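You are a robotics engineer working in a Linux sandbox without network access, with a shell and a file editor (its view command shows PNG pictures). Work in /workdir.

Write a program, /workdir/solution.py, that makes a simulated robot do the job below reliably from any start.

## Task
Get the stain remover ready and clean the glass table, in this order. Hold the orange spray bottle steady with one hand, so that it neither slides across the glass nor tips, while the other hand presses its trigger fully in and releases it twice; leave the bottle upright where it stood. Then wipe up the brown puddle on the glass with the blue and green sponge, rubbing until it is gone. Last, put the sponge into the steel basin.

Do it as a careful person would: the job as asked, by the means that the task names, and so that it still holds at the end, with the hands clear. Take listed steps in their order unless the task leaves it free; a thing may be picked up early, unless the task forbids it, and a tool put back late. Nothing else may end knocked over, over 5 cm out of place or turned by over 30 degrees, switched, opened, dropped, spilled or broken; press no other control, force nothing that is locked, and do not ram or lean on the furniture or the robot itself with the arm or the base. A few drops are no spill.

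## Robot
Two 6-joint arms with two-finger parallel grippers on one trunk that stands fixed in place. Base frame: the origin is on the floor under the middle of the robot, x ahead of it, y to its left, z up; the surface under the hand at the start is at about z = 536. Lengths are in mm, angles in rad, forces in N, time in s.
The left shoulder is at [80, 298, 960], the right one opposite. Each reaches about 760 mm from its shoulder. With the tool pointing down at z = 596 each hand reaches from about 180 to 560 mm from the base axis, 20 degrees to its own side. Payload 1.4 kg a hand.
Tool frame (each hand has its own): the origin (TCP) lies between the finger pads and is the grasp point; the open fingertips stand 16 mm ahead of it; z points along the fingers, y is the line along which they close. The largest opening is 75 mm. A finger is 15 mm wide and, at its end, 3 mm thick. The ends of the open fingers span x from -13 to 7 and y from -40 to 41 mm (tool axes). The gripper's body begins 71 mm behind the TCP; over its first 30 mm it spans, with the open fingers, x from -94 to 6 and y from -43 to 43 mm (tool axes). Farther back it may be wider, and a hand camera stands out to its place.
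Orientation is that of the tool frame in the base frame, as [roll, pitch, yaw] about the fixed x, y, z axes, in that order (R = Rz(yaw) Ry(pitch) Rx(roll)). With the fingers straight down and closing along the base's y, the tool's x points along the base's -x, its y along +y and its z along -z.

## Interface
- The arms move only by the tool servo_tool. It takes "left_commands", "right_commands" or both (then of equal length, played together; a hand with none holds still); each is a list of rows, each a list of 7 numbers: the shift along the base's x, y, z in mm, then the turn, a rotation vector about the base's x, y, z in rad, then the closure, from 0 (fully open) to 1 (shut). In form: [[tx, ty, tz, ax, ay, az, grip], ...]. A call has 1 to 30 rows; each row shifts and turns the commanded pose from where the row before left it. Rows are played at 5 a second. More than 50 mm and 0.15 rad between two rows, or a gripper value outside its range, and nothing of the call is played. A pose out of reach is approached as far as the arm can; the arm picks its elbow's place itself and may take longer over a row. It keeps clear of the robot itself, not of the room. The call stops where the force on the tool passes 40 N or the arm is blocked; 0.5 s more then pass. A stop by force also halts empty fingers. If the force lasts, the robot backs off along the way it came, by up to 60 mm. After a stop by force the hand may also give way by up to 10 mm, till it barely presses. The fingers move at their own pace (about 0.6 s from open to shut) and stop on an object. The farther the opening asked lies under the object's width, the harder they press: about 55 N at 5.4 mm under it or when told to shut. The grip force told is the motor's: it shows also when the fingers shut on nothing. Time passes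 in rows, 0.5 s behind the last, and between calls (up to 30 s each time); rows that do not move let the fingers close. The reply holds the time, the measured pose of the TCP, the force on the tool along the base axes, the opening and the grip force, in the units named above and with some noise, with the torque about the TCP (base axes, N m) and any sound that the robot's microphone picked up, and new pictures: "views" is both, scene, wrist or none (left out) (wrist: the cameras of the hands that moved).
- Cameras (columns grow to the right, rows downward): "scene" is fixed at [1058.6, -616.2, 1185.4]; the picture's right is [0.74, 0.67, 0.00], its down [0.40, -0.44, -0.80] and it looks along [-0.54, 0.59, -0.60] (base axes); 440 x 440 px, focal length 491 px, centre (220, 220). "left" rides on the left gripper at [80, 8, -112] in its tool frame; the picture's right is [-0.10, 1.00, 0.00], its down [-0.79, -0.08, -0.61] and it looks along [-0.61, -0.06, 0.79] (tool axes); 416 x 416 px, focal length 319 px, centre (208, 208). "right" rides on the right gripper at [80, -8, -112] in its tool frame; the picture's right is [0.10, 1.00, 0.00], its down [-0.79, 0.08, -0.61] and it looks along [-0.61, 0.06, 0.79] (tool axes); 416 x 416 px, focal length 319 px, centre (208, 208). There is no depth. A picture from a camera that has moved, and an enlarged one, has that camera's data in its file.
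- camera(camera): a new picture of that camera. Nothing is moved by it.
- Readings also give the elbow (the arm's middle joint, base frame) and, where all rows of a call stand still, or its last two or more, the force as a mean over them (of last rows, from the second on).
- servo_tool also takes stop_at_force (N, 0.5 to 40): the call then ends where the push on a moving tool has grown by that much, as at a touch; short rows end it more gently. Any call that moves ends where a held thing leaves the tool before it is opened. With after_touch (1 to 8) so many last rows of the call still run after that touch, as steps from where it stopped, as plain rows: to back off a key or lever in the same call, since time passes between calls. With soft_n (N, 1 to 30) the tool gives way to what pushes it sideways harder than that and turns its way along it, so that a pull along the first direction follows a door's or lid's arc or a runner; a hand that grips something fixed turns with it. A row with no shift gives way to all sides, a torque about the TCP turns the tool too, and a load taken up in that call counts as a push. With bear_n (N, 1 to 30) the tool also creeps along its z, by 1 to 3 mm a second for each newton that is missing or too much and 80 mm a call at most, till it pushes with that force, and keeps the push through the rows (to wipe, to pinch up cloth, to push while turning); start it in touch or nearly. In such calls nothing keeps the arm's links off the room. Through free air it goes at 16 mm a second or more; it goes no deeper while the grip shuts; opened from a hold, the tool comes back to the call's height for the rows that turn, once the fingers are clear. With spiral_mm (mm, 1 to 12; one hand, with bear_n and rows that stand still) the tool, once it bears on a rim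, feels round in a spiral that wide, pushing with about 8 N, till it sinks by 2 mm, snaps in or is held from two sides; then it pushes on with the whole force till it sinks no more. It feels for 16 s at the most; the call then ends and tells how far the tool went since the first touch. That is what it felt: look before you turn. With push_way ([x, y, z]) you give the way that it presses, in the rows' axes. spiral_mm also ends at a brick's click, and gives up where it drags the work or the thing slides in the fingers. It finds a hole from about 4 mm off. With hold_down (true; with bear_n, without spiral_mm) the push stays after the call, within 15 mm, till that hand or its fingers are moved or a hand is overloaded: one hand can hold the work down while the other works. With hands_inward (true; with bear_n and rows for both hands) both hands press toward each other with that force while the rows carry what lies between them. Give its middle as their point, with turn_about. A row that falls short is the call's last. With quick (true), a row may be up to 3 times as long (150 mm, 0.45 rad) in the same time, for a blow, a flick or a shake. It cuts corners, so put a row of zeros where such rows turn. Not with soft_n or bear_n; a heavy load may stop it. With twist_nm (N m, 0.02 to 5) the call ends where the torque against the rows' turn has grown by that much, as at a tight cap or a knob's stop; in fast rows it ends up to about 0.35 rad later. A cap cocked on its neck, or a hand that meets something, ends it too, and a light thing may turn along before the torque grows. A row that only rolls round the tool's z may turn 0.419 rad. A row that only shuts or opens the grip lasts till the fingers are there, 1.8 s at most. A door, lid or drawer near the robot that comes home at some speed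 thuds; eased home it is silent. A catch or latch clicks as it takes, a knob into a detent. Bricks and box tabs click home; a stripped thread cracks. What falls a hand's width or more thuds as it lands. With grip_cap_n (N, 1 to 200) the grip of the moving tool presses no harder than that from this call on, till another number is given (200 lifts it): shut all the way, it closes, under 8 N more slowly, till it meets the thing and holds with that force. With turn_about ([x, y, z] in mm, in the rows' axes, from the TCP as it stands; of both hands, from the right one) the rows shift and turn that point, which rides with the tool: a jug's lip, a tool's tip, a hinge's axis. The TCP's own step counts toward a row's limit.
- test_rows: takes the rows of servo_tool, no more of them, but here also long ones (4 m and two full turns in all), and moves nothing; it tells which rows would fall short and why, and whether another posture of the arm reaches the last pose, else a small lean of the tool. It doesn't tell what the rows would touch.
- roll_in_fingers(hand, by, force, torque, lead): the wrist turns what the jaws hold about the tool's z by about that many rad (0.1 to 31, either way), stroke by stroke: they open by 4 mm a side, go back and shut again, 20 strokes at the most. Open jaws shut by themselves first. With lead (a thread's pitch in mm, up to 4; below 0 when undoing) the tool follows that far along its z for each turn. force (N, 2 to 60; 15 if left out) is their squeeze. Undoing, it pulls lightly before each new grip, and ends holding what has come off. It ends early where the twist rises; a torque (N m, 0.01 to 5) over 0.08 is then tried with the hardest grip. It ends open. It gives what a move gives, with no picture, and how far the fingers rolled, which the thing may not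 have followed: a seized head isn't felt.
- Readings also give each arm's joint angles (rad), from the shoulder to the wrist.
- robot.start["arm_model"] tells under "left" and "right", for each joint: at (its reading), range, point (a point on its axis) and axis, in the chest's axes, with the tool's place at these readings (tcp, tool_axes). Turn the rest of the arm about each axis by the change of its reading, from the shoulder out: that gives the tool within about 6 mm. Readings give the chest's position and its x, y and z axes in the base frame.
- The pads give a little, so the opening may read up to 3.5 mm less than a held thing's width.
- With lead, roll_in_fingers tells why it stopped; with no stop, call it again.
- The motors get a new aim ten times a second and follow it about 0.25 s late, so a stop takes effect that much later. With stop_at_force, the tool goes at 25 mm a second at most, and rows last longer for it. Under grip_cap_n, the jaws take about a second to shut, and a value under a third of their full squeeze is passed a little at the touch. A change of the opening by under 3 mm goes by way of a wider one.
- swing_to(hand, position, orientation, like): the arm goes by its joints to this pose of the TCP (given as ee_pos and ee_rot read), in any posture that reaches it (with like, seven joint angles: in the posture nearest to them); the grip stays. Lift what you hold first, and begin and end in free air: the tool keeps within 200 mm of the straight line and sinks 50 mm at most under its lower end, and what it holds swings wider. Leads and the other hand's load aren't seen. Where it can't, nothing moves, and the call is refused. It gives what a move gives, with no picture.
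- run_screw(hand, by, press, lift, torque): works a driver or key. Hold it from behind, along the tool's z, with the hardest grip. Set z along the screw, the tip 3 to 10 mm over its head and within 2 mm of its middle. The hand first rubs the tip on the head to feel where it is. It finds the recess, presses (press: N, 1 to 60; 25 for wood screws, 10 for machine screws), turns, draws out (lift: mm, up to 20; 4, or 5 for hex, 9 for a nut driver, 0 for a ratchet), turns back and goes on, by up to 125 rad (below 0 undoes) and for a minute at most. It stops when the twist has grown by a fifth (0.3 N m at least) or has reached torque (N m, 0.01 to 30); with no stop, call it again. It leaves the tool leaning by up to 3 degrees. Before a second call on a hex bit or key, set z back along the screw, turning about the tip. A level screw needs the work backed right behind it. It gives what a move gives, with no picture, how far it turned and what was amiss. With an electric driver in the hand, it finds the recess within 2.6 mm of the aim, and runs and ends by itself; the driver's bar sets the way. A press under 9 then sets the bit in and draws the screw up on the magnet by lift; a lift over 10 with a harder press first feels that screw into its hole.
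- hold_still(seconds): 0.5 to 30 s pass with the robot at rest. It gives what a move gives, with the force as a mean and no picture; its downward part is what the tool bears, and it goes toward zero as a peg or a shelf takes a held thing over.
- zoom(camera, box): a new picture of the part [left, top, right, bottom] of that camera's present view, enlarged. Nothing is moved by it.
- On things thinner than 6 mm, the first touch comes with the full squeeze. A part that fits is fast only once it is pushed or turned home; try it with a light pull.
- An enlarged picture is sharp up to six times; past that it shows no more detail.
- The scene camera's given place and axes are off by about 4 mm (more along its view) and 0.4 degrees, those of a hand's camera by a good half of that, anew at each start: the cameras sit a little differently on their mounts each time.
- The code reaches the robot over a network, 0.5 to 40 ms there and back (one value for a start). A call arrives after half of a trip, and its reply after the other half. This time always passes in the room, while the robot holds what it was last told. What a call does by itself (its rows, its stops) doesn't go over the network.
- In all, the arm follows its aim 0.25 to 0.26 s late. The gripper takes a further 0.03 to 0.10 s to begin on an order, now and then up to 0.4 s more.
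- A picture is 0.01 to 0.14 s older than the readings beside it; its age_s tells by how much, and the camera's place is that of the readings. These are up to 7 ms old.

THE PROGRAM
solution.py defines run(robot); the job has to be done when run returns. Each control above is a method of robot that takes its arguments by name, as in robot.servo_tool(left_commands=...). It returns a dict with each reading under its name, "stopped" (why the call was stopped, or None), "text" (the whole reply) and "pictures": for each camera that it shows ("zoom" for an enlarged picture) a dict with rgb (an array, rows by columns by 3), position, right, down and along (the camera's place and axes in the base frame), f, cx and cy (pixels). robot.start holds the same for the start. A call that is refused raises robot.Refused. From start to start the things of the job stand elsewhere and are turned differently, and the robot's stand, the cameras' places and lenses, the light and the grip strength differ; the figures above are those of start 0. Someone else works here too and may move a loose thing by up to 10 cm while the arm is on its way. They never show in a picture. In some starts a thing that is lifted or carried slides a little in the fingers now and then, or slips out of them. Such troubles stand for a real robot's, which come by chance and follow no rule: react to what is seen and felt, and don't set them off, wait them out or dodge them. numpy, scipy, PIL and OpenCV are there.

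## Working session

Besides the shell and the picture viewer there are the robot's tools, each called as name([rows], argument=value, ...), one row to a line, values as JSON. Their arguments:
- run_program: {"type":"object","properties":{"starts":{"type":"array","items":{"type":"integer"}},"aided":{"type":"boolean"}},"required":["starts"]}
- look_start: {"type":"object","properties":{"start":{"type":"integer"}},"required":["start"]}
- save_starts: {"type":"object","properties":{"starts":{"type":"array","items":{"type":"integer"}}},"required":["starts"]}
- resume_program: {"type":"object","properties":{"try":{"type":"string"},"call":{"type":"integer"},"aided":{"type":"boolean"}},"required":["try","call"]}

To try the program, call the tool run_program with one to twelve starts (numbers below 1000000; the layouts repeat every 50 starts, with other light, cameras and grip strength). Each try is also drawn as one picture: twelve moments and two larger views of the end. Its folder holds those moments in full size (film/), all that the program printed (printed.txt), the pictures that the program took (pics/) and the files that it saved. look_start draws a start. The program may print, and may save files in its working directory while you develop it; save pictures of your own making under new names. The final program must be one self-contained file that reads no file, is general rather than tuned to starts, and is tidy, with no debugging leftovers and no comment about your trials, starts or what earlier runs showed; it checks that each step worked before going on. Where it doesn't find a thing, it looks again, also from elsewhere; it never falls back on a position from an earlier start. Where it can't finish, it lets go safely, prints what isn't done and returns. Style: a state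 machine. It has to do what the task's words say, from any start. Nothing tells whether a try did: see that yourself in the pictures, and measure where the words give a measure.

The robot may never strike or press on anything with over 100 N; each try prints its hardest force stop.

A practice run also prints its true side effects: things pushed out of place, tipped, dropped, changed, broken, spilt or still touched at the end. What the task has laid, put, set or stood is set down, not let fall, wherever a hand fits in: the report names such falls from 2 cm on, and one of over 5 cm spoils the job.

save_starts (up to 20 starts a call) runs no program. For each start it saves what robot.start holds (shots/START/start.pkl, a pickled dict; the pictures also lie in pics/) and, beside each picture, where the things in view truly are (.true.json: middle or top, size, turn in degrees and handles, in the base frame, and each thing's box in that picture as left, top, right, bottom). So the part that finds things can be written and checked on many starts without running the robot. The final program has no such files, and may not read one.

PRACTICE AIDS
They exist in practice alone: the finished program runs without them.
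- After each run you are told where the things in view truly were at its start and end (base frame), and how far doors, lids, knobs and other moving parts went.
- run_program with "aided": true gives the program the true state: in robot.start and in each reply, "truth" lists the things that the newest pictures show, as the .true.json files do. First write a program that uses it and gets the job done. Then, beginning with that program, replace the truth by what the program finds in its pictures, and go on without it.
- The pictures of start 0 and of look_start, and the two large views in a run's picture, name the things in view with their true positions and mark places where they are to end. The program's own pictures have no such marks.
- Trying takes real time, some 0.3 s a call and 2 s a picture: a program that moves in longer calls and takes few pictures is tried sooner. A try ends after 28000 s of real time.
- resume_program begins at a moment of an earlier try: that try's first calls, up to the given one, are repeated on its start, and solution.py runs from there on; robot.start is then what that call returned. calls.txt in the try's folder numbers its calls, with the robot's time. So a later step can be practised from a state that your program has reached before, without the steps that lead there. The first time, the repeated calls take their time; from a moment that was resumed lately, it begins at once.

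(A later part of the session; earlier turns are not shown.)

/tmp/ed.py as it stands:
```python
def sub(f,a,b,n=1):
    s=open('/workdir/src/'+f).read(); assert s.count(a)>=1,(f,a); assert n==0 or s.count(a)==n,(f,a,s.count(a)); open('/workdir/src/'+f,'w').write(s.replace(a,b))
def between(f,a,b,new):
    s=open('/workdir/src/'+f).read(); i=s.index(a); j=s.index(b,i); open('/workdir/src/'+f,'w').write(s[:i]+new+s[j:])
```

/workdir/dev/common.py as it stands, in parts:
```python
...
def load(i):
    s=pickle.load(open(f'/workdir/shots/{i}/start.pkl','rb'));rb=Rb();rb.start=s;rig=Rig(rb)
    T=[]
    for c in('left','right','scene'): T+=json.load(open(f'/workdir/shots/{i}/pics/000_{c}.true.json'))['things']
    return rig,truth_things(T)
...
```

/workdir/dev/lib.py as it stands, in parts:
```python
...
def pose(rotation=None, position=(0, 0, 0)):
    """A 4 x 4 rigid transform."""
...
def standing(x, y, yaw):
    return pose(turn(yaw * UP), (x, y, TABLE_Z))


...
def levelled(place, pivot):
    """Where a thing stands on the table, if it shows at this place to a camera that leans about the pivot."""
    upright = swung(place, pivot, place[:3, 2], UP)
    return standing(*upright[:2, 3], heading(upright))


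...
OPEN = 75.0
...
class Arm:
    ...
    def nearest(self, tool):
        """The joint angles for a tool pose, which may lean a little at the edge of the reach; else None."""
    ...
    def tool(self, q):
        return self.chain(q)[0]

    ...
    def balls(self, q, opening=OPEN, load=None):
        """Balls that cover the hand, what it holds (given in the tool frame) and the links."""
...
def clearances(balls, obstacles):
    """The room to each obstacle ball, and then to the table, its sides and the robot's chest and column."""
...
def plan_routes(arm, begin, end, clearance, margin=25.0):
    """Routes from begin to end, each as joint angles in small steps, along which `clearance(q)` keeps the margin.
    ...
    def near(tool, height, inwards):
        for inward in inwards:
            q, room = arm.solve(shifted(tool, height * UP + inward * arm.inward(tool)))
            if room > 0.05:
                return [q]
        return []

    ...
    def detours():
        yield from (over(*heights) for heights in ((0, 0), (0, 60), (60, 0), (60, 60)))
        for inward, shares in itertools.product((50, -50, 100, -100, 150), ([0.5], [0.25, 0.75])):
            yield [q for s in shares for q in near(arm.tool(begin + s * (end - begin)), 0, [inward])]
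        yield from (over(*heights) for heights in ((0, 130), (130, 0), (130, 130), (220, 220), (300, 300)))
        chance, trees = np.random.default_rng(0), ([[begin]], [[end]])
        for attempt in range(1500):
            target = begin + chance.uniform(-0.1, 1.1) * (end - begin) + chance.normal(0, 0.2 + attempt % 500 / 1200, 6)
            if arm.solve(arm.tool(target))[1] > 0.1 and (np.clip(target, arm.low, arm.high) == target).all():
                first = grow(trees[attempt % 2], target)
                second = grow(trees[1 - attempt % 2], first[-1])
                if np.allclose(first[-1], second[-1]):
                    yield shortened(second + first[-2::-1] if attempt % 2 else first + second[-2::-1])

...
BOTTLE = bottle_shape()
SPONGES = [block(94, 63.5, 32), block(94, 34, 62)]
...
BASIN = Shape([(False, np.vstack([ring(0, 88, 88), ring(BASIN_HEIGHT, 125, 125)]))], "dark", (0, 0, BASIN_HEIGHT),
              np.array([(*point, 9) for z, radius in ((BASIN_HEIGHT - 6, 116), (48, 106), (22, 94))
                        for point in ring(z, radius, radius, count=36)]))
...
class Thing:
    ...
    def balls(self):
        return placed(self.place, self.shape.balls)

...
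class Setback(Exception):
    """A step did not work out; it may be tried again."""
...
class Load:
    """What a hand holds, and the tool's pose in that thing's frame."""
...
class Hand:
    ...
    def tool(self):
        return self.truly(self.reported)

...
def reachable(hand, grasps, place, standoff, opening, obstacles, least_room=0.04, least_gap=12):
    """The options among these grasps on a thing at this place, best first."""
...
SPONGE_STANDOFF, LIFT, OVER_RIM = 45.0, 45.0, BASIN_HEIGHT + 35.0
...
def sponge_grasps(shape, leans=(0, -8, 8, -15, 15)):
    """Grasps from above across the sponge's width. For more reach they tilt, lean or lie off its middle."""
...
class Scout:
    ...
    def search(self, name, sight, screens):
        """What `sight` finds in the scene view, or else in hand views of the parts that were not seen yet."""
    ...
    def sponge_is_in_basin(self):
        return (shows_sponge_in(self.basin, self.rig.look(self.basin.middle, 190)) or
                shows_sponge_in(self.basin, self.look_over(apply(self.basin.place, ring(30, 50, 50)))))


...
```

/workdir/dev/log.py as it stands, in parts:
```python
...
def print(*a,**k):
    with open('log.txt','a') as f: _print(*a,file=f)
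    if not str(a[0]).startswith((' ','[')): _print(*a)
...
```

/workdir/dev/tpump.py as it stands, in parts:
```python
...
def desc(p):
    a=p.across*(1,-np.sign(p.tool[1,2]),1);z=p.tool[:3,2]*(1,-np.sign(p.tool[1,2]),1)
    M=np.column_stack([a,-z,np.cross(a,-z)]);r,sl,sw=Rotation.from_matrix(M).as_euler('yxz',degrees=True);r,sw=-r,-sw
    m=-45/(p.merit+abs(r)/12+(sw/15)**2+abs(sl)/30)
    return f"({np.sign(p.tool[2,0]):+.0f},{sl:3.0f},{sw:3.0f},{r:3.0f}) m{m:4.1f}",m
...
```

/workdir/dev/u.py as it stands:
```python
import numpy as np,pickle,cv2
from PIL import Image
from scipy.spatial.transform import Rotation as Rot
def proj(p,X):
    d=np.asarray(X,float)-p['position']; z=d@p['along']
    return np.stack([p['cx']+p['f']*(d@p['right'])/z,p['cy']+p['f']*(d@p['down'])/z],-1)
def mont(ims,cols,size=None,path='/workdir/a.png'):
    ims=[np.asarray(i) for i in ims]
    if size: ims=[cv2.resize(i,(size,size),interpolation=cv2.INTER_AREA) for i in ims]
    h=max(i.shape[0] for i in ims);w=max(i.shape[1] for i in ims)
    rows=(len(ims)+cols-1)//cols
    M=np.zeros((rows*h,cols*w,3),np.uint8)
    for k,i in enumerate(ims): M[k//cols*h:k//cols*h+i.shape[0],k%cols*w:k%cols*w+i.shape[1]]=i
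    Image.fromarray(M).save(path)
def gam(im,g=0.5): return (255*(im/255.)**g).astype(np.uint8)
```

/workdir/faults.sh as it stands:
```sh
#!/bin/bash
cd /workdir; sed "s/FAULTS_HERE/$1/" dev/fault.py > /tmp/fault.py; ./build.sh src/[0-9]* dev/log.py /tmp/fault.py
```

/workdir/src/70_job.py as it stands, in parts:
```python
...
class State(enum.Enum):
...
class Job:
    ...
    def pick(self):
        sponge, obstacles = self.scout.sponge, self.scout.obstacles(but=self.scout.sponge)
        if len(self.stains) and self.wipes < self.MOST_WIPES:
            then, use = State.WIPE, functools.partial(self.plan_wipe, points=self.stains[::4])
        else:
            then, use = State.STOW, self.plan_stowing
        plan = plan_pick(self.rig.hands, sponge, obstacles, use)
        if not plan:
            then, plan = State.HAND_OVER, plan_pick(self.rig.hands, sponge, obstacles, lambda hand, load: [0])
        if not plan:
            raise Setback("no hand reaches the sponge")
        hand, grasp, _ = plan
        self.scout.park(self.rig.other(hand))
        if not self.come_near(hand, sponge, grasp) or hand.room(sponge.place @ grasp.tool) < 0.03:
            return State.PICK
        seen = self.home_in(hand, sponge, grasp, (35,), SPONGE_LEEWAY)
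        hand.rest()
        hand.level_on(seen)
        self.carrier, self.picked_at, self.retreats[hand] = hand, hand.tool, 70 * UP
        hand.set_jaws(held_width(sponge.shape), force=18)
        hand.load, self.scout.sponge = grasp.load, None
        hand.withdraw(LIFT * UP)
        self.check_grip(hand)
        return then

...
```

```bash
cd /workdir; for d in runs/04[59]_*; do python3 - $d <<'E'
import sys,re
d=sys.argv[1];L=open(d+'/log.txt').read()
m=re.search(r'\[(\d+)\] t=\S+ stow',L)
if m:
    n=int(m[1]);b=re.search(r'bottle \[.*?\]',L);
    sv=[l for l in L.split('\n') if re.match(r'\s+\[\d+\] (fit orange|rim)',l)]
    mv=[l for l in open(d+'/moves.txt') if int(l.split()[0])>n-1][:4]
    print(d[5:],sv[0].split('scene')[-1],sv[2].split('rim')[-1],[(l.split()[1][0],l.split()[2],re.search(r'pos (\[.*?\])',l)[1]) for l in mv])
E
done
```

```text
045_start100  [560.4 158. ] 0.87  [ 718. -220.] 0.62 [('r', '5', '[464.1, 35.5, 601.5]'), ('r', '18', '[705.0, -215.6, 693.1]'), ('r', '10', '[707.9, -211.8, 593.2]'), ('r', '4', '[710.3, -211.7, 585.0]')]
045_start101  [422.9 -10.1] 0.87  [ 484. -314.] 0.62 [('r', '5', '[376.3, -125.4, 605.0]'), ('r', '26', '[476.5, -311.0, 679.3]'), ('r', '11', '[477.1, -310.9, 578.6]'), ('r', '4', '[478.6, -310.2, 565.9]')]
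045_start102  [590.1  59.4] 0.87  [ 566. -220.] 0.69 [('r', '5', '[396.9, -19.7, 601.5]'), ('r', '11', '[553.4, -213.9, 682.9]'), ('r', '11', '[551.8, -214.3, 581.0]'), ('r', '4', '[556.1, -213.6, 569.3]')]
045_start103  [471.4 -24.2] 0.87  [ 528. -328.] 0.61 [('r', '5', '[347.9, 38.0, 611.2]'), ('r', '30', '[562.0, -229.4, 742.5]'), ('r', '5', '[517.3, -308.9, 684.6]'), ('r', '11', '[520.5, -309.6, 585.0]')]
045_start104  [543.7 -45.5] 0.90  [ 510. -348.] 0.67 [('r', '5', '[408.5, -14.9, 601.3]'), ('r', '26', '[501.9, -348.8, 675.7]'), ('r', '11', '[503.3, -348.4, 575.0]'), ('r', '4', '[504.5, -347.9, 562.1]')]
045_start105  [515.9 -40.9] 0.86  [ 680. -242.] 0.83 [('r', '5', '[473.0, 102.5, 615.4]'), ('r', '25', '[649.7, -227.0, 691.4]'), ('r', '11', '[650.1, -224.9, 589.6]'), ('r', '4', '[651.4, -224.8, 576.3]')]
045_start106  [565.6  -3.2] 0.89  [ 742. -250.] 0.72 [('r', '5', '[441.0, 25.2, 605.1]'), ('r', '27', '[721.5, -242.7, 700.3]'), ('r', '11', '[720.3, -242.3, 597.4]'), ('r', '3', '[722.4, -241.4, 585.5]')]
045_start107  [501.5 -46.3] 0.83  [ 650. -266.] 0.62 [('r', '5', '[407.1, 15.7, 608.9]'), ('r', '30', '[720.1, -67.0, 912.8]'), ('r', '10', '[628.1, -265.4, 685.6]'), ('r', '11', '[624.6, -265.0, 584.3]')]
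045_start108  [574.8   7.5] 0.84  [ 498. -296.] 0.70 [('r', '5', '[377.8, -20.7, 593.6]'), ('r', '15', '[491.1, -292.2, 677.4]'), ('r', '11', '[490.4, -287.8, 576.2]'), ('r', '4', '[496.1, -289.8, 563.6]')]
045_start109  [607.8  42.4] 0.91  [ 472. -300.] 0.67 [('r', '5', '[376.0, -20.1, 607.0]'), ('r', '12', '[467.9, -304.8, 685.1]'), ('r', '11', '[464.4, -301.8, 579.3]'), ('r', '4', '[463.0, -303.7, 565.3]')]
045_start110  [454.8  26.1] 0.88  [ 622. -246.] 0.73 [('r', '5', '[315.3, 83.3, 604.7]'), ('r', '27', '[586.8, -241.0, 684.6]'), ('r', '11', '[587.5, -241.0, 583.5]'), ('r', '4', '[592.2, -240.2, 572.0]')]
045_start111  [499.7  31. ] 0.92  [ 526. -332.] 0.69 [('r', '5', '[362.9, -15.5, 610.9]'), ('r', '14', '[516.3, -315.1, 686.9]'), ('r', '11', '[514.0, -313.9, 585.1]'), ('r', '4', '[515.3, -312.7, 573.8]')]
049_start112  [540.4  32.3] 0.83  [ 630. -294.] 0.76 [('r', '5', '[399.7, -35.4, 600.8]'), ('r', '28', '[598.3, -286.0, 682.7]'), ('r', '11', '[594.5, -287.6, 579.9]'), ('r', '4', '[599.6, -288.4, 569.0]')]
049_start113  [527.5 -94.3] 0.87  [ 670. -304.] 0.69 [('r', '5', '[404.4, 0.1, 605.0]'), ('r', '26', '[653.2, -295.2, 686.8]'), ('r', '11', '[652.8, -291.8, 584.0]'), ('r', '4', '[656.3, -291.9, 574.1]')]
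049_start114  [630.5 -31.5] 0.75  [ 536. -332.] 0.63 [('r', '5', '[420.4, -91.0, 599.1]'), ('r', '18', '[520.7, -334.8, 681.0]'), ('r', '11', '[515.8, -335.1, 577.4]'), ('r', '4', '[519.4, -334.5, 565.3]')]
049_start115  [367.  -19.6] 0.87  [ 516. -336.] 0.69 [('r', '5', '[369.8, 122.0, 615.2]'), ('r', '29', '[508.5, -328.7, 688.7]'), ('r', '11', '[508.6, -326.7, 587.5]'), ('r', '4', '[510.2, -329.0, 574.4]')]
049_start116  [575.8  38.5] 0.87  [ 612. -242.] 0.83 [('r', '5', '[413.1, 22.7, 609.3]'), ('r', '14', '[604.4, -227.7, 688.3]'), ('r', '11', '[599.6, -227.5, 585.7]'), ('r', '4', '[604.0, -225.9, 575.1]')]
049_start117  [538.9  -2. ] 0.83  [ 634. -206.] 0.64 [('r', '1', '[408.0, 19.8, 603.8]'), ('r', '30', '[614.7, -205.4, 713.0]'), ('r', '2', '[605.9, -206.5, 686.1]'), ('r', '11', '[610.8, -207.1, 587.2]')]
049_start118  [446.6 -32.2] 0.88  [ 492. -318.] 0.67 [('r', '5', '[345.9, 47.9, 610.4]'), ('r', '28', '[489.9, -305.4, 686.1]'), ('r', '11', '[490.9, -304.8, 584.6]'), ('r', '4', '[490.5, -305.4, 570.8]')]
049_start119  [ 484.6 -130.4] 0.90  [ 718. -292.] 0.71 [('r', '5', '[394.8, 24.4, 602.0]'), ('r', '30', '[687.1, -286.6, 686.6]'), ('r', '10', '[688.3, -285.4, 586.6]'), ('r', '4', '[691.5, -285.6, 575.4]')]
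049_start120  [ 85.  540.2] 0.56  [ 530. -256.] 0.77 [('r', '5', '[419.1, -49.4, 602.8]'), ('r', '22', '[505.6, -251.8, 681.0]'), ('r', '10', '[509.9, -251.1, 582.3]'), ('r', '4', '[512.0, -251.6, 570.5]')]
049_start121  [ 408.2 -124.3] 0.88  [ 680. -214.] 0.78 [('r', '5', '[521.9, -39.6, 588.6]'), ('r', '17', '[660.8, -222.8, 677.2]'), ('r', '11', '[659.6, -221.2, 571.9]'), ('r', '5', '[652.2, -224.0, 553.0]')]
049_start122  [569.3 114.1] 0.85  [ 532. -280.] 0.69 [('r', '5', '[364.5, -6.9, 605.2]'), ('r', '12', '[515.6, -275.0, 682.7]'), ('r', '11', '[515.3, -273.1, 582.1]'), ('r', '4', '[517.7, -273.9, 570.8]')]
049_start123  [518.5  38.2] 0.86  [ 582. -234.] 0.77 [('r', '5', '[388.2, -3.5, 603.7]'), ('r', '27', '[555.1, -213.2, 684.9]'), ('r', '11', '[553.9, -213.4, 582.2]'), ('r', '4', '[558.7, -212.9, 571.2]')]
```

```bash
cd /workdir/dev; cat > tstowroute.py <<'E'
from common import *
import glob,re
rig,T=load(6);h=rig.right
def P(l):
    return pose(Rotation.from_euler('xyz',eval(re.search(r'rot (\[.*?\])',l)[1])).as_matrix(),eval(re.search(r'pos (\[.*?\])',l)[1]))
tot=[]
for d in sorted(glob.glob('../runs/04[59]_*')):
    L=open(d+'/log.txt').read();n=int(re.search(r'\[(\d+)\] t=\S+ stow',L)[1])
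    mv=[l for l in open(d+'/moves.txt') if int(l.split()[0])>n-1]
    b=P([l for l in open(d+'/moves.txt') if int(l.split()[0])<=n][-1])
    k=next(i for i,l in enumerate(mv) if i and P(l)[2,3]<600 and P(l)[1,3]<-180);e=P(mv[k-1])
    S=[pickle.load(open(f,'rb')) for f in sorted(glob.glob(d+'/see_*.pkl'))]
    B=Thing(BOTTLE,S[0]['guess']);sp=[s for s in S if s['tint']!='orange'][-1]
    ba=[float(x) for x in re.findall(r'rim \[(.*?)\]',L)[-1].split()]
    h.load=Load(SPONGES[0],np.linalg.inv(sp['fit'])@sp['tool'])
    obs=np.vstack([B.balls,Thing(BASIN,standing(*ba,0)).balls,rig.left.balls()+[0,200,100,0]])
    t=time.time()
    path=next(plan_routes(h.arm,h.arm.nearest(b),h.arm.nearest(e),lambda q:clearances(h.arm.balls(q,37,h.cargo),obs)),None)
    tools=[h.arm.tool(q) for q in path]
    if 'drop' in sys.argv:
        ok=[]
        for tl in tools[::3]:
            pl=levelled(tl@np.linalg.inv(h.load.grasp),tl[:3,3])
            if np.hypot(*(pl[:2,3]-ba))<120: continue
            ok.append(any(reachable(x,sponge_grasps(SPONGES[0]),pl,SPONGE_STANDOFF,OPEN,obs[:-30]) for x in rig.hands))
        tot+=ok
    print(d[12:],len(path),'zmax',round(max(t[2,3] for t in tools)),f'{time.time()-t:.1f}s',''.join('.X'[not o] for o in ok) if tot else '')
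print(np.mean(tot))
E
sed -i '1a import sys' tstowroute.py; python3 tstowroute.py drop
```

```text
start100 19 zmax 753 0.6s ...X
start101 44 zmax 679 0.8s .......XX
start102 18 zmax 743 0.6s ..X
start103 39 zmax 932 1.8s .....XXX.XX
start104 49 zmax 896 1.4s ........X
start105 48 zmax 911 1.0s .......XX
start106 44 zmax 920 1.0s ......XXX
start107 44 zmax 960 1.3s ........XX
start108 27 zmax 737 0.9s ....XX
start109 22 zmax 745 0.7s ...X
start110 51 zmax 905 1.9s ......XX.X
start111 25 zmax 747 0.6s ....X
start112 54 zmax 731 1.6s ...........XXX
start113 51 zmax 907 1.9s ......XXXX
start114 34 zmax 681 0.8s ......X
start115 56 zmax 909 2.0s ..........X
start116 25 zmax 739 1.0s ......X
start117 60 zmax 906 1.9s ........XXXX
start118 54 zmax 906 1.9s ......XXXX
start119 48 zmax 907 1.6s ........XX
start120 41 zmax 681 0.7s .......X
start121 32 zmax 807 0.5s .....X
start122 22 zmax 743 0.6s ...X
start123 51 zmax 815 1.5s ........XXX
0.7487437185929648
```

```bash
cd /workdir; PYTHONPATH=/tmp python3 - <<'E'
from ed import sub, between
sub('20_arm.py','''        for inward, shares in itertools.product((50, -50, 100, -100, 150), ([0.5], [0.25, 0.75])):
            yield [q for s in shares for q in near(arm.tool(begin + s * (end - begin)), 0, [inward])]
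''','''        for inward, height, shares in itertools.product((50, -50, 100, -100, 150, 200, 250), (0, 50),
                                                        ([0.5], [0.25, 0.75], [0.1, 0.5, 0.9])):
            yield [q for s in shares for q in near(arm.tool(begin + s * (end - begin)), height, [inward])]
''')
E
cd dev; cat ../src/[0-9]* > lib.py; python3 tstowroute.py drop
```

```text
start100 19 zmax 753 0.4s ...X
start101 44 zmax 679 0.8s .......XX
start102 18 zmax 743 0.4s ..X
start103 65 zmax 685 2.1s .................
start104 49 zmax 719 1.6s ..........X
start105 48 zmax 911 0.9s .......XX
start106 59 zmax 700 1.4s ..............
start107 44 zmax 960 1.2s ........XX
start108 27 zmax 737 0.8s ....XX
start109 22 zmax 745 0.5s ...X
start110 63 zmax 685 2.3s ................X
start111 25 zmax 747 0.7s ....X
start112 45 zmax 688 1.3s .........XX
start113 60 zmax 687 2.2s ..............
start114 34 zmax 681 0.7s ......X
start115 56 zmax 909 1.8s ..........X
start116 21 zmax 697 0.6s ....X
start117 50 zmax 724 2.1s .........X
start118 54 zmax 906 2.5s ......XXXX
start119 48 zmax 907 1.6s ........XX
start120 41 zmax 681 0.7s .......X
start121 32 zmax 807 0.6s .....X
start122 22 zmax 743 0.5s ...X
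start123 34 zmax 691 0.8s ......XX
0.8544600938967136
```

```bash
cd /workdir; PYTHONPATH=/tmp python3 - <<'E'
from ed import sub, between
sub('70_job.py','''        if not plan:
            raise Setback("no hand reaches the sponge")
''','''        if not plan:
            if not len(self.stains) and self.scout.sponge_is_in_basin():
                return State.VERIFY
            raise Setback("no hand reaches the sponge")
''')
E
awk 'length>120' src/*; ./faults.sh "['bottle_late','sponge_late','stop_wipe_rub','drop_hand_over','stop_stow']"
```

```text
(no output)
```

run_program(starts=[58,59,60,62,64,65], aided=true)

```text
start 58: the program ran to its end; ended at 428 s after 307 calls; force stops 0; side effects: none; picture: runs/054_start58/film.png
truly, at the start (base frame, mm): small spray bottle middle [587.0, 7.0, 648.0], turned -170.0 degrees; small spray bottle trigger middle [617.0, 12.0, 716.0], turned to -0.0 degrees (shut 0.0, open 20.0); sponge middle [344.0, 296.0, 552.0]; steel basin middle [504.0, -291.0, 575.0], turned -65.0 degrees
truly, at the end (base frame, mm): small spray bottle middle [589.0, 6.0, 648.0], turned -171.0 degrees; small spray bottle trigger middle [619.0, 11.0, 716.0], turned to -0.0 degrees (shut 0.0, open 20.0); sponge middle [503.0, -282.0, 556.0]; steel basin middle [504.0, -291.0, 575.0], turned -65.0 degrees
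truly, parts that move: small spray bottle trigger turns from 0 (shut) to 20 (open) degrees: -0 at the start, -0 to 20 on the way, -0 at the end
FAULT belief shifted by [ 31.8 -10.    0. ]
Setback while taking hold of the bottle: the right hand does not see the orange thing where it was
FAULT belief shifted by [ 35.3 -11.1   0. ]
Setback while picking up the sponge: the thing has been moved
Setback while wiping: stopped (faked)
FAULT drop at [388.5   5.7 596.4]
Setback while setting the sponge down for the other hand: the held thing left the tool (faked)
Setback while putting the sponge into the basin: stopped (faked)
The job is done.

start 59: the program ran to its end; ended at 441 s after 314 calls; force stops 0; side effects: none; picture: runs/054_start59/film.png
truly, at the start (base frame, mm): small spray bottle middle [597.0, 39.0, 648.0], turned 55.0 degrees; small spray bottle trigger middle [579.0, 14.0, 716.0], turned to -0.0 degrees (shut 0.0, open 20.0); sponge middle [482.0, 255.0, 552.0]; steel basin middle [467.0, -302.0, 575.0], turned -13.0 degrees
truly, at the end (base frame, mm): small spray bottle middle [592.0, 44.0, 648.0], turned 54.0 degrees; small spray bottle trigger middle [574.0, 19.0, 716.0], turned to -0.0 degrees (shut 0.0, open 20.0); sponge middle [541.0, -240.0, 556.0]; steel basin middle [545.0, -240.0, 575.0], turned -15.0 degrees
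truly, parts that move: small spray bottle trigger turns from 0 (shut) to 20 (open) degrees: -0 at the start, -0 to 20 on the way, -0 at the end
FAULT belief shifted by [-30.9 -14.1   0. ]
Setback while taking hold of the bottle: the thing has been moved
FAULT belief shifted by [-34.5 -15.7   0. ]
Setback while picking up the sponge: the thing has been moved
Setback while wiping: stopped (faked)
FAULT drop at [398.8   7.3 596.2]
Setback while setting the sponge down for the other hand: the held thing left the tool (faked)
Setback while putting the sponge into the basin: stopped (faked)
The job is done.

start 60: the program ran to its end; ended at 494 s after 389 calls; force stops 0; side effects: none; picture: runs/054_start60/film.png
truly, at the start (base frame, mm): small spray bottle middle [459.0, 33.0, 648.0], turned -138.0 degrees; small spray bottle trigger middle [482.0, 53.0, 716.0], turned to -0.0 degrees (shut 0.0, open 20.0); sponge middle [560.0, 197.0, 552.0]; steel basin middle [619.0, -243.0, 575.0], turned 119.0 degrees
truly, at the end (base frame, mm): small spray bottle middle [474.0, 26.0, 648.0], turned -140.0 degrees; small spray bottle trigger middle [498.0, 46.0, 716.0], turned to -0.0 degrees (shut 0.0, open 20.0); sponge middle [616.0, -240.0, 556.0]; steel basin middle [619.0, -243.0, 575.0], turned 119.0 degrees
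truly, parts that move: small spray bottle trigger turns from 0 (shut) to 20 (open) degrees: -0 at the start, -0 to 20 on the way, -0 at the end
FAULT belief shifted by [-29.9   5.9   0. ]
Setback while taking hold of the bottle: the thing has been moved
Setback while working the trigger: the trigger did not go fully in
FAULT belief shifted by [-32.4   6.4   0. ]
Setback while picking up the sponge: the thing has been moved
Setback while wiping: stopped (faked)
FAULT drop at [416.8 118.2 835.3]
Setback while setting the sponge down for the other hand: the held thing left the tool (faked)
Setback while putting the sponge into the basin: stopped (faked)
The job is done.

start 62: the program ran to its end; ended at 456 s after 335 calls; force stops 0; side effects: none; picture: runs/054_start62/film.png
truly, at the start (base frame, mm): small spray bottle middle [538.0, 40.0, 648.0], turned -111.0 degrees; small spray bottle trigger middle [548.0, 69.0, 716.0], turned to -0.0 degrees (shut 0.0, open 20.0); sponge middle [544.0, 285.0, 552.0]; steel basin middle [622.0, -297.0, 575.0], turned 121.0 degrees
truly, at the end (base frame, mm): small spray bottle middle [537.0, 42.0, 648.0], turned -110.0 degrees; small spray bottle trigger middle [547.0, 71.0, 716.0], turned to -0.0 degrees (shut 0.0, open 20.0); sponge middle [595.0, -284.0, 557.0]; steel basin middle [622.0, -297.0, 575.0], turned 121.0 degrees
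truly, parts that move: small spray bottle trigger turns from 0 (shut) to 20 (open) degrees: -0 at the start, -0 to 20 on the way, -0 at the end
FAULT belief shifted by [-12.7  33.8   0. ]
Setback while taking hold of the bottle: the thing has been moved
FAULT belief shifted by [-14.5  38.4   0. ]
Setback while picking up the sponge: the thing has been moved
Setback while wiping: stopped (faked)
FAULT drop at [371.3  22.9 597. ]
Setback while setting the sponge down for the other hand: the held thing left the tool (faked)
Setback while putting the sponge into the basin: stopped (faked)
The job is done.

start 64: the program ran to its end; ended at 428 s after 311 calls; force stops 0; side effects: none; picture: runs/054_start64/film.png
truly, at the start (base frame, mm): small spray bottle middle [626.0, -24.0, 648.0], turned -75.0 degrees; small spray bottle trigger middle [618.0, 5.0, 716.0], turned to -0.0 degrees (shut 0.0, open 20.0); sponge middle [619.0, 267.0, 552.0]; steel basin middle [535.0, -338.0, 575.0], turned 114.0 degrees
truly, at the end (base frame, mm): small spray bottle middle [624.0, -24.0, 648.0], turned -75.0 degrees; small spray bottle trigger middle [616.0, 5.0, 716.0], turned to -0.0 degrees (shut 0.0, open 20.0); sponge middle [536.0, -338.0, 556.0]; steel basin middle [535.0, -338.0, 575.0], turned 114.0 degrees
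truly, parts that move: small spray bottle trigger turns from 0 (shut) to 20 (open) degrees: -0 at the start, -0 to 20 on the way, -0 at the end
FAULT belief shifted by [ 2.2 42.9  0. ]
Setback while taking hold of the bottle: the thing has been moved
FAULT belief shifted by [ 2.6 50.9  0. ]
Setback while picking up the sponge: the thing has been moved
Setback while wiping: stopped (faked)
FAULT drop at [439.6 -39.5 595.7]
Setback while setting the sponge down for the other hand: the held thing left the tool (faked)
Setback while putting the sponge into the basin: stopped (faked)
The job is done.

start 65: the program ran to its end; ended at 433 s after 299 calls; force stops 0; side effects: none; picture: runs/054_start65/film.png
truly, at the start (base frame, mm): small spray bottle middle [364.0, -34.0, 648.0], turned 53.0 degrees; small spray bottle trigger middle [346.0, -58.0, 716.0], turned to -0.0 degrees (shut 0.0, open 20.0); sponge middle [369.0, 293.0, 552.0]; steel basin middle [517.0, -347.0, 575.0], turned -26.0 degrees
truly, at the end (base frame, mm): small spray bottle middle [366.0, -37.0, 648.0], turned 54.0 degrees; small spray bottle trigger middle [348.0, -61.0, 716.0], turned to -0.0 degrees (shut 0.0, open 20.0); sponge middle [509.0, -324.0, 556.0]; steel basin middle [517.0, -347.0, 575.0], turned -26.0 degrees
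truly, parts that move: small spray bottle trigger turns from 0 (shut) to 20 (open) degrees: -0 at the start, -0 to 20 on the way, -0 at the end
FAULT belief shifted by [ -6.6 -69.6   0. ]
Setback while taking hold of the bottle: the left hand does not see the orange thing where it was
FAULT belief shifted by [ -8.4 -89.4   0. ]
Setback while picking up the sponge: the left hand does not see the blue-green thing where it was
Setback while wiping: stopped (faked)
Setback while putting the sponge into the basin: stopped (faked)
The job is done.
```

```bash
cd /workdir; sed -n '1,110p' runs/054_start60/log.txt | cut -c1-230
```

```text
[0] t=0 survey
     [6] fit orange 224 scene [ 76.9 420.4] 0.62
     [7] fit orange 224 scene [442.2  26.5] 0.85
     [8] rim [ 608. -246.] 0.66
     [9] rim [ 608. -246.] 0.64
     [11] fit blue-green 32 scene [554.4 196.1] 0.98
     [11] fit blue-green 62 scene [578.3 188.4] 0.48
    bottle [442.2  26.5] err[-10.6  -1. ] 1d basin [ 608. -246.] err[-11.  -3.] 0d sponge [554.4 196.1] err[-5.6 -0.9] -0d B[459.0, 33.0, 648.0] -138.0 0
[11] t=4 aim
     [15] fit orange 224 scene [442.2  26.4] 0.86
     [16] see left orange [0.76, 0.74] c0.75 d[11.9 -6.6 -7.8] r[ 0.1 -0.5 -0.9] rel[ 50.3 121.7 127.8] sh[0. 0. 0.] tw[0. 0. 0.]
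     [20] fit orange 224 scene [442.1  26.4] 0.85
     [21] see right orange [0.83, 0.83] c0.85 d[ 3.3 13.   7.4] r[2.8 0.2 1.8] rel[-139.    -2.6  233. ] sh[0. 0. 0.] tw[0. 0. 0.]
FAULT belief shifted by [-29.9   5.9   0. ]
[25] t=32 take_hold
     home right [ -9.8   0.  211.5] z [0.77, 0.0, -0.64]  room0.92 gap89
     [28] see right orange [0.1, 0.79] c0.80 d[ 25.5 -10.6   7.9] r[-0.1 -2.1 -3.2] rel[-67.6  17.2 239.3] sh[-6.8 -5.9 -3. ] tw[-2.8 -0.2 -1.8]
    bottle [412.3  32.3] err[-40.6   4.9] -8d basin [ 608. -246.] err[-11.  -3.] 0d sponge [554.4 196.1] err[-5.6 -0.9] -0d B[459.0, 33.0, 648.0] -138.0 0 holder right 74.9 0.0
Setback while taking hold of the bottle: the thing has been moved
     [30] fit orange 224 scene [442.2  26.4] 0.85
     [30] rim [ 608. -246.] 0.66
     [31] rim [ 608. -246.] 0.63
[38] t=54 survey
     [40] fit orange 224 scene [442.2  26.4] 0.85
     [41] rim [ 608. -246.] 0.67
     [42] rim [ 608. -246.] 0.64
     [44] fit blue-green 32 scene [554.4 196.1] 0.98
     [44] fit blue-green 62 scene [578.3 188.3] 0.48
    bottle [442.2  26.4] err[-10.6  -1. ] 1d basin [ 608. -246.] err[-11.  -3.] 0d sponge [554.4 196.1] err[-5.6 -0.9] -0d B[459.0, 33.0, 648.0] -138.0 0
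[44] t=54 aim
     [48] fit orange 224 scene [ 77.1 420.3] 0.63
     [49] fit orange 224 scene [442.2  26.4] 0.85
     [50] see left orange [0.75, 0.76] c0.75 d[1.  3.  2.9] r[-0.3 -0.4 -0.5] rel[ 34.9 121.8 134.6] sh[-14.1   5.9   8.1] tw[-0.1  0.5  0.9]
     [54] fit orange 224 scene [ 77.7 420.1] 0.62
     [55] fit orange 224 scene [442.2  26.4] 0.85
     [56] see right orange [0.86, 0.86] c0.85 d[-1.  -2.1 -4. ] r[ 0.   1.2 -1.8] rel[-84.7  15.2 324.4] sh[-6.8 -5.9 -3. ] tw[-2.8 -0.2 -1.8]
[56] t=70 take_hold
     home right [ -6.9   0.  213.2] z [0.17, 0.0, -0.98]  room0.27 gap60
     [59] see right orange [0.84, 0.84] c0.89 d[5.4 0.2 0.5] r[ 0.8 -1.2  0.8] rel[-19.1   2.9 266.2] sh[-8.1 -6.  -0.4] tw[-2.8 -1.4 -0.1]
     [61] see right orange [0.88] c0.92 d[-0.7 -0.8  0.3] r[-0.   0.2  0.1] rel[-13.2   1.1 251.6] sh[-8.1 -6.  -0.4] tw[-2.8 -1.4 -0.1]
     [64] see right orange [0.92] c0.93 d[-0.7  0.1  0.8] r[-0.2  0.1 -0.2] rel[ -5.8   0.  212.6] sh[-8.1 -6.  -0.4] tw[-2.8 -1.4 -0.1]
     miss [-0.9  0.   0.7] [ 0.1 -0.1  0.1]
    bottle [442.2  26.4] err[-10.6  -1. ] 1d basin [ 608. -246.] err[-11.  -3.] 0d sponge [554.4 196.1] err[-5.6 -0.9] -0d B[459.0, 33.0, 648.0] -138.0 0 holder right 23.8 49.6
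[66] t=82 reach_trigger
     [67] see left orange [0.75, 0.76] c0.74 d[-0.2 -0.1 -0.7] r[-0.   0.1  0. ] rel[ 34.  122.1 134.3] sh[-16.3   2.5   6.3] tw[0.3 1.  1.4]
     home left [ 16.6   5.9 149.1] z [-0.24, -0.95, -0.21] (-1, 12, 14, -0) m 4.6 room0.03 gap15
     [71] see left orange [0.82, 0.83] c0.90 d[ 0.4 -3.3  1.5] r[-3.8 -2.6  2.7] rel[ 36.7  56.8 163.9] sh[-16.    2.6   6.9] tw[0.3 0.9 1.4]
     [74] see left orange [0.83] c0.90 d[ 0.8 -1.8  2.3] r[-0.8  0.1  0.3] rel[ 27.7  45.8 156.5] sh[-16.    2.6   6.9] tw[0.3 0.9 1.4]
     [78] see left orange [0.82] c0.91 d[ 0.1 -0.4  1.6] r[-0.3 -0.2 -0.2] rel[ 23.8  26.4 151.3] sh[-16.    2.6   6.9] tw[0.3 0.9 1.4]
     [81] see left orange [0.83] c0.92 d[-2.2  0.7  0.5] r[-0.1 -0.  -0.3] rel[ 17.9   4.2 147.9] sh[-16.    2.6   6.9] tw[0.3 0.9 1.4]
     [86] see left orange [0.83] c0.91 d[ 0.1 -0.1 -0.1] r[-0.4 -0.2 -0. ] rel[ 15.9   6.3 149. ] sh[-16.    2.6   6.9] tw[0.3 0.9 1.4]
     miss [ 0.2 -0.7 -0.2] [ 5.   4.  -2.6]
    B[459.0, 33.0, 648.0] -138.0 0
[86] t=96 pump
     trigger 48.1 43.4 62.1 51.4 20.0 [459.0, 34.0, 649.0]
     trigger 74.7 0.0 62.1 51.4 -0.0 [459.0, 31.0, 648.0]
     [92] see left orange [0.82] c0.91 d[ 0.4 -1.3 -0.3] r[ 0.1 -0.2 -0.1] rel[ 18.3   8.7 147.2] sh[-16.    2.6   6.9] tw[0.3 0.9 1.4]
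    B[459.0, 31.0, 648.0] -138.0 0
[92] t=104 pump
   ! call 94 stopped in row 7 (left hand): the held thing left the tool; the commanded pose is now the measured one
     trigger 30.4 0.5 62.1 51.4 -0.0 [464.0, 27.0, 649.0]
     trigger 74.8 0.0 62.1 51.4 -0.0 [473.0, 25.0, 649.0]
    B[473.0, 25.0, 649.0] -139.0 1
Setback while working the trigger: the trigger did not go fully in
     [100] fit orange 224 scene [457.4  19. ] 0.81
     [100] rim [ 608. -246.] 0.66
     [101] rim [ 608. -246.] 0.64
[112] t=132 survey
     [114] fit orange 224 scene [459.4  19.9] 0.86
     [115] rim [ 608. -246.] 0.66
     [116] rim [ 608. -246.] 0.64
     [118] fit blue-green 32 scene [554.4 196.1] 0.98
     [118] fit blue-green 62 scene [578.5 188.3] 0.49
    bottle [459.4  19.9] err[-10.3  -0.7] 0d basin [ 608. -246.] err[-11.  -3.] 0d sponge [554.4 196.1] err[-5.6 -0.9] -0d B[476.0, 26.0, 648.0] -139.0 0
[118] t=132 aim
     [123] fit orange 224 scene [460.   19.8] 0.86
     [124] see right orange [0.85, 0.86] c0.82 d[-6.3 -7.6 -8.7] r[-2.2  2.7 -1.2] rel[-22.3  73.5 188.7] sh[-11.1  -4.9  -1.9] tw[-3.4 -0.5 -0.7]
     [128] fit orange 224 scene [460.   19.8] 0.87
     [129] see left orange [0.73, 0.78] c0.85 d[-5.4  5.9  7.2] r[ 1.5 -0.   0. ] rel[-81.3  -1.7 295.8] sh[-16.    2.6   6.9] tw[0.3 0.9 1.4]
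[129] t=154 take_hold
     home left [ -7.7   0.  212.9] z [0.34, 0.0, -0.94]  room0.47 gap35
     [132] see left orange [0.89, 0.89] c0.91 d[ 1.8 -0.9  4. ] r[ 0.2 -0.6  0.1] rel[-27.7   2.1 260.4] sh[-10.6   0.4   1.2] tw[-1.2  0.9  1.4]
     [134] see left orange [0.89] c0.90 d[-0.   1.  -0.3] r[0.1 0.2 0.2] rel[-23.3   0.6 251.9] sh[-10.6   0.4   1.2] tw[-1.2  0.9  1.4]
     [138] see left orange [0.91] c0.92 d[ 0.4 -0.9  0.3] r[ 0.1 -0.3  0.1] rel[ -6.8   0.6 212. ] sh[-10.6   0.4   1.2] tw[-1.2  0.9  1.4]
     miss [-0.5  0.6  1.2] [-0.1 -0.   0.2]
    bottle [459.4  19.9] err[-10.3  -0.7] 0d basin [ 608. -246.] err[-11.  -3.] 0d sponge [554.4 196.1] err[-5.6 -0.9] -0d B[476.0, 26.0, 648.0] -139.0 0 holder left 23.8 50.0
[140] t=167 reach_trigger
     [141] see right orange [0.86, 0.86] c0.81 d[ 0.5 -0.2 -0.3] r[-0.   0.   0.1] rel[-22.5  73.6 188.6] sh[-7.5 -0.1  5.4] tw[-1.2 -3.2  0.4]
     home right [ 15.3  -0.3 159.3] z [0.34, -0.9, -0.28] (+1, 16,-21, -0) m 4.5 room0.23 gap30
     [145] see right orange [0.88, 0.87] c0.81 d[ 0.8 -2.9  0.4] r[-0.  -0.2 -0.8] rel[ -1.7  50.4 174.1] sh[-8.   0.1  5.7] tw[-1.1 -3.2  0.3]
     [148] see right orange [0.87] c0.81 d[-0.3  2.4  0.7] r[ 0.3 -0.1  0.3] rel[ -0.1  33.1 169.7] sh[-8.   0.1  5.7] tw[-1.1 -3.2  0.3]
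     [151] see right orange [0.87] c0.83 d[ 0.6 -0.8 -0.3] r[ 0.1 -0.   0.5] rel[  7.2  20.2 167.1] sh[-8.   0.1  5.7] tw[-1.1 -3.2  0.3]
     [156] see right orange [0.87] c0.81 d[ 1.1 -0.3 -0.8] r[-0.   0.2  0.1] rel[ 14.9   0.7 161.7] sh[-8.   0.1  5.7] tw[-1.1 -3.2  0.3]
     [159] see right orange [0.87] c0.81 d[-0.  -0.1  0.1] r[-0.1 -0.1 -0. ] rel[ 15.5  -0.3 160.4] sh[-8.   0.1  5.7] tw[-1.1 -3.2  0.3]
     miss [ 1.  -0.2 -0.2] [-0.4  0.  -0. ]
    B[476.0, 26.0, 648.0] -139.0 0
[159] t=180 pump
     trigger 45.1 49.6 61.1 49.3 20.0 [477.0, 26.0, 648.0]
     trigger 74.9 0.0 61.1 49.3 -0.0 [475.0, 26.0, 648.0]
    B[475.0, 26.0, 648.0] -140.0 0
[164] t=186 release
     [171] see left orange [0.83, 0.83] c0.90 d[-3.3 -2.1  0.4] r[-0.2  0.1 -0.6] rel[-22.6  -1.4 261.8] sh[-12.1   1.5  -2.7] tw[-1.5  1.5  1. ]
    bottle [459.4  19.9] err[-8.2 -0.8] 1d basin [ 608. -246.] err[-11.  -3.] 0d sponge [554.4 196.1] err[-5.6 -0.9] -0d B[474.0, 26.0, 648.0] -140.0 0
[175] t=206 find_puddle
    stains 6868 [365.1 119.9 536. ]
[177] t=206 pick
     [181] fit blue-green 32 scene [554.4 196.1] 0.98
     [182] see left blue-green [0.97, 0.97] c0.95 d[-9.   0.5 -3.1] r[0.9 2.6 0.9] rel[ 60.   -6.2 128.7] sh[-12.1   1.5  -2.7] tw[-1.5  1.5  1. ]
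FAULT belief shifted by [-32.4   6.4   0. ]
     home left [ 5.5  0.  22.4] z [-0.34, 0.0, -0.94]  room0.60 gap451
```

```bash
cd /workdir; python3 - <<'E'
import glob,re,numpy as np,os
np.set_printoptions(precision=1,suppress=True,linewidth=200)
rows=[]
for d in sorted(glob.glob('runs/04[4-9]_*')+glob.glob('runs/05[0-4]_*')):
    if not os.path.exists(d+'/log.txt'): continue
    L=open(d+'/log.txt').read().split('\n')
    for i,l in enumerate(L):
        if l.startswith('     home') and ') m' in l:
            tgt=np.array(re.search(r'\[(.*?)\]',l)[1].split(),float);z=np.array(eval(re.search(r'z (\[.*?\])',l)[1]));desc=l[l.index('('):]
            miss=None;tr=[];rel=None;dd=None
            for k in L[i+1:]:
                if re.match(r'\[\d+\] t=\S+ (release|survey)',k): break
                if k.startswith('     miss'): miss=k[10:]
                if k.startswith('     trigger'): tr.append([float(x) for x in k.split()[1:5]])
                if len(tr)==2 and rel is None and ' see ' in k: rel=np.array(re.search(r'rel\[(.*?)\]',k)[1].split(),float);dd=re.search(r' d(\[.*?\])',k)[1]
            if rel is not None:
                e=rel-tgt
                print(d[5:].ljust(13),desc.ljust(42),[round(t[0]-t[3],1) for t in tr[::2]],[t[1] for t in tr[::2]],'depth %.1f up %.1f x %.1f'%(e@z,e[2],e[0]),dd,miss[miss.index(']')+1:])
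E
```

```text
044_start21   (+1, 24, -7, 20) m 6.8 room0.23 gap26      [0.4, 0.6] [38.4, 39.4] depth 0.2 up -1.4 x 4.3 [-0.9  2.1  0.1]  [-0.2  0.2 -0.2]
044_start22   (-1,  8, 21,-10) m 7.0 room0.26 gap16      [0.3, -0.6] [41.0, 41.0] depth -0.8 up -0.4 x 0.6 [2.4 1.8 1.1]  [ 0.8 -0.3 -0.2]
044_start6    (-1,  0,  7, -0) m 7.0 room0.27 gap20      [-1.6, -2.2] [39.8, 38.0] depth -0.0 up -1.5 x -0.5 [ 0.1  1.2 -0.2]  [-0.1  0.2  0. ]
045_start100  (+1, 24, -7, 10) m 6.5 room0.31 gap24      [0.9, 0.8] [43.4, 43.4] depth 2.1 up -1.2 x 0.8 [-0.1  1.4  0.6]  [-1.6 -0.9  0.9]
045_start101  (+1, 24,-14, -0) m 4.9 room0.31 gap19      [-2.4, -1.7] [42.3, 42.0] depth 2.7 up -2.3 x 3.0 [-3.  -0.3  0.2]  [-0.2 -0.   0. ]
045_start102  (+1, 24,-14, 20) m 6.2 room0.15 gap17      [0.9, 1.1] [38.0, 34.5] depth 1.0 up 0.2 x 3.1 [ 1.6  3.5 -0.5]  [ 0.2  0.1 -0.1]
045_start103  (+1, 24, -0, 10) m 7.5 room0.32 gap20      [0.2, 0.3] [44.5, 45.4] depth -0.4 up 0.8 x 1.2 [ 3.7 -1.1 -0.7]  [0.  0.1 0. ]
045_start104  (-1,  8,  7, -0) m 5.1 room0.18 gap23      [-1.0, -0.7] [41.7, 40.4] depth -1.6 up -2.6 x 1.5 [ 0.8  0.6 -0.5]  [ 0.1  0.1 -0.2]
045_start105  (-1,  0, 21, -0) m 6.9 room0.18 gap28      [-3.8, -3.2] [40.6, 42.4] depth -4.2 up -4.0 x 2.7 [ 4.  -1.7  0.8]  [0.2 0.2 0.1]
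045_start106  (-1,  0,  7, -0) m 7.0 room0.27 gap16      [-2.0, -2.1] [39.5, 40.5] depth 0.8 up -1.4 x 0.5 [-1.2  0.9 -0.4]  [ 0.2  0.1 -0.2]
045_start107  (-1,  8, 28,-10) m 6.8 room0.22 gap18      [-3.2, -3.4] [40.1, 44.4] depth -1.7 up -0.5 x 1.2 [-0.2 -0.6 -0.9]  [-0.   0.1 -0.4]
045_start108  (-1,  0,  0, 10) m 5.4 room0.29 gap24      [-1.7, -1.0] [38.0, 42.0] depth 1.4 up -1.2 x 0.9 [ 1.2  2.4 -0. ]  [ 0.1 -0.  -0.4]
045_start109  (-1,  8, 21,-10) m 7.0 room0.11 gap12      [-1.4, -1.0] [49.1, 47.6] depth 1.6 up -3.0 x -0.8 [-2.  -0.4 -0.8]  [-0.2  0.1 -0.3]
045_start110  (-1,  8, 28,-10) m 6.8 room0.17 gap18      [-0.9, -1.5] [49.2, 48.9] depth -0.2 up -0.5 x 1.3 [-1.4  0.4  0.2]  [-0.1 -0.1 -0.1]
045_start111  (+1, 16, 14, -0) m 7.5 room0.18 gap28      [-0.2, -3.7] [40.7, 38.0] depth -3.9 up 6.1 x 1.0 [ 2.1 -2.2  0.3]  [ 0.4 -0.1  0.3]
049_start112  (-1, 12, 21,-10) m 5.8 room0.18 gap14      [-3.8, -4.7] [40.6, 40.0] depth -0.5 up -2.6 x 1.1 [ 0.6  1.1 -0.3]  [-0.2 -0.2  0. ]
049_start113  (-1, -4, 35, -0) m 6.1 room0.23 gap29      [-1.9, -2.2] [49.4, 49.5] depth 1.6 up 1.3 x 0.1 [ 1.6 -0.4 -0.4]  [0.2 0.4 0. ]
049_start114  (-1,  0,  7, 10) m 6.7 room0.19 gap10      [0.0, -0.3] [40.3, 39.8] depth 0.3 up -1.3 x -0.6 [-1.4  1.9  0.4]  [ 0.6 -0.3  0.4]
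049_start115  (+1, 32,  7, -0) m 7.5 room0.28 gap22      [-3.5, -3.4] [41.3, 39.8] depth 0.4 up -0.7 x 1.7 [ 1.2 -0.3  0.7]  [-0.2 -0.6  0.1]
049_start116  (-1,  4, 14, -0) m 6.8 room0.13 gap19      [-2.0, -2.7] [40.4, 39.6] depth -0.7 up -3.7 x 0.5 [-0.2 -1.7  1.7]  [ 0.6 -0.3 -0.3]
049_start117  (-1,  8, 28,-10) m 6.8 room0.18 gap20      [-1.5, -1.1] [42.0, 42.2] depth -1.4 up 1.3 x 2.4 [-0.9 -1.9 -0.9]  [-1.1 -0.7 -0.2]
049_start118  (+1, 24,-14, -0) m 4.9 room0.12 gap23      [-2.7, -3.7] [41.1, 42.8] depth 4.9 up -2.9 x 2.4 [-2.1  0.4  0.8]  [-0.1  0.6  0.3]
049_start119  (-1,  8, 14, -0) m 5.6 room0.31 gap21      [0.2, -0.2] [41.5, 40.0] depth 0.8 up -1.7 x -1.5 [-2.  -1.1  0.3]  [-0.  -0.   0.3]
049_start120  (-1,  8,  0, 10) m 4.5 room0.02 gap11      [-0.7, -1.0] [43.2, 43.5] depth 1.4 up -1.1 x 0.4 [-1.   0.9  0.7]  [ 0.1  0.6 -0.4]
049_start121  (+1, 24, -7, 10) m 6.5 room0.21 gap22      [0.8, 0.8] [40.9, 41.3] depth -0.1 up 1.9 x 0.3 [ 0.6  0.5 -0.8]  [-0.2 -0.2 -0.2]
049_start122  (-1,  8, 28,-10) m 6.8 room0.07 gap15      [-9.7, -0.8] [40.6, 40.3] depth -6.6 up -6.5 x 2.7 [ 5.7 -2.4  0.7]  [ 0.  -0.3  0.1]
049_start123  (-1,  4,  7,  0) m 5.8 room0.32 gap24      [-1.3, -0.8] [41.4, 46.1] depth 0.9 up -1.9 x 0.9 [-1.  -0.7  0.6]  [-0.3 -0.  -0.3]
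050_start50   (+1, 24, -7, -0) m 6.2 room0.24 gap25      [-2.1, -1.7] [41.5, 43.4] depth 2.9 up -0.6 x 0.7 [-1.5  2.6 -0.7]  [-0.6 -0.4 -0.1]
050_start51   (+1, 24,-14, -0) m 4.9 room0.31 gap19      [-2.7, -3.8] [44.0, 42.5] depth 2.4 up -0.1 x 3.4 [-3.2  1.4 -0.8]  [0.4 0.5 0.1]
050_start52   (+1, 24,-14, 20) m 6.2 room0.14 gap16      [0.1, 0.3] [37.4, 36.3] depth 1.1 up -1.2 x 0.7 [1.2 1.8 0.6]  [-0.2  0.3  0.1]
050_start53   (+1, 24, -0, 10) m 7.5 room0.28 gap22      [-0.5, -0.6] [45.2, 45.0] depth -0.8 up -0.1 x -0.1 [ 1.8 -1.6  0.3]  [-0.1 -0.1  0. ]
050_start54   (-1,  8,  7, -0) m 5.1 room0.22 gap23      [-1.7, -1.3] [41.0, 41.5] depth 0.6 up -5.6 x 0.2 [-0.9  1.   1.4]  [-0.5 -0.8 -0.8]
050_start55   (-1,  4, 21,-10) m 7.5 room0.21 gap21      [-2.5, -3.8] [40.0, 44.7] depth -2.3 up -1.8 x 1.6 [ 2.2 -0.9  0.8]  [ 0.2  0.7 -0.5]
052_start56   (-1,  8, 14, -0) m 5.6 room0.19 gap18      [0.8, -0.3] [39.2, 39.8] depth 0.1 up -1.6 x -0.3 [ 0.9 -1.   0.6]  [0.4 0.3 0.3]
052_start57   (-1,  8, 28,-10) m 6.8 room0.26 gap20      [-2.5, -2.1] [37.8, 35.8] depth -1.0 up 0.3 x 2.4 [-0.2 -0.2 -0.1]  [-1.  -0.7  0.1]
052_start58   (-1,  4, 14, -0) m 6.8 room0.03 gap19      [-0.9, -3.7] [43.5, 39.8] depth -1.8 up 0.3 x 0.1 [ 0.7 -0.5 -0.5]  [-0.2 -0.   0. ]
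052_start59   (-1,  8, 28,-10) m 6.8 room0.17 gap13      [-6.0, -10.6] [50.4, 50.0] depth -4.9 up -1.6 x 3.3 [ 2.6 -1.9 -1.3]  [ 0.5  0.5 -0.4]
052_start60   (-1,  8, 28,-10) m 6.8 room0.16 gap19      [-2.9, -5.3] [44.0, 50.0] depth -2.5 up -2.5 x 1.1 [ 0.4 -0.6  0.4]  [-0.4 -0.4 -0.3]
052_start61   (+1, 24, 14, 20) m 5.6 room0.18 gap16      [-0.8, -0.7] [33.4, 34.9] depth -0.4 up -2.3 x 2.1 [ 1.9 -2.   1. ]  [0.6 0.1 0.2]
052_start62   (-1, 12,  7,  0) m 4.7 room0.07 gap15      [-1.5, -1.8] [41.4, 41.0] depth 0.6 up -1.7 x -0.8 [0.5 2.5 0.4]  [ 0.2 -0.2 -0.4]
052_start63   (-1, 12,  7,  0) m 4.7 room0.11 gap15      [-1.5, -10.2] [49.6, 47.4] depth -1.4 up -2.3 x 0.7 [1.1 0.7 0.5]  [-0.2  0.4 -0.2]
054_start58   (-1,  4, 14, -0) m 6.8 room0.09 gap20      [-0.7, -2.3] [43.9, 40.5] depth -0.4 up 2.9 x 0.4 [ 1.1 -0.4 -1.7]  [ 0.1  0.2 -0.2]
054_start59   (-1,  0, 35,-10) m 7.5 room0.05 gap21      [-1.9, -2.2] [49.6, 49.6] depth 2.1 up -1.8 x -1.9 [-1.7 -0.8  0.7]  [-0.   1.7  0.4]
054_start60   (-1, 12, 14, -0) m 4.6 room0.03 gap15      [-3.3, -21.0] [43.4, 0.5] depth -2.7 up -1.9 x 1.7 [ 0.4 -1.3 -0.3]  [ 5.   4.  -2.6]
054_start62   (-1, 12,  7,  0) m 4.7 room0.07 gap13      [-1.7, -1.7] [41.2, 41.4] depth 0.2 up -1.0 x -0.2 [ 0.3  1.2 -0. ]  [ 0.2 -0.2 -0.1]
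054_start64   (-1, -4,  0,  0) m 6.0 room0.08 gap17      [-0.5, 0.0] [40.6, 40.3] depth -0.6 up -3.4 x 0.0 [-0.2  1.5  0.9]  [ 0.5 -0.1 -0.9]
054_start65   (+1, 48, 14,  0) m 7.4 room0.75 gap17      [-2.7, -2.9] [45.7, 44.7] depth 1.5 up -1.0 x 1.8 [ 3.2 -1.1 -0.5]  [0.1 0.1 0.1]
```

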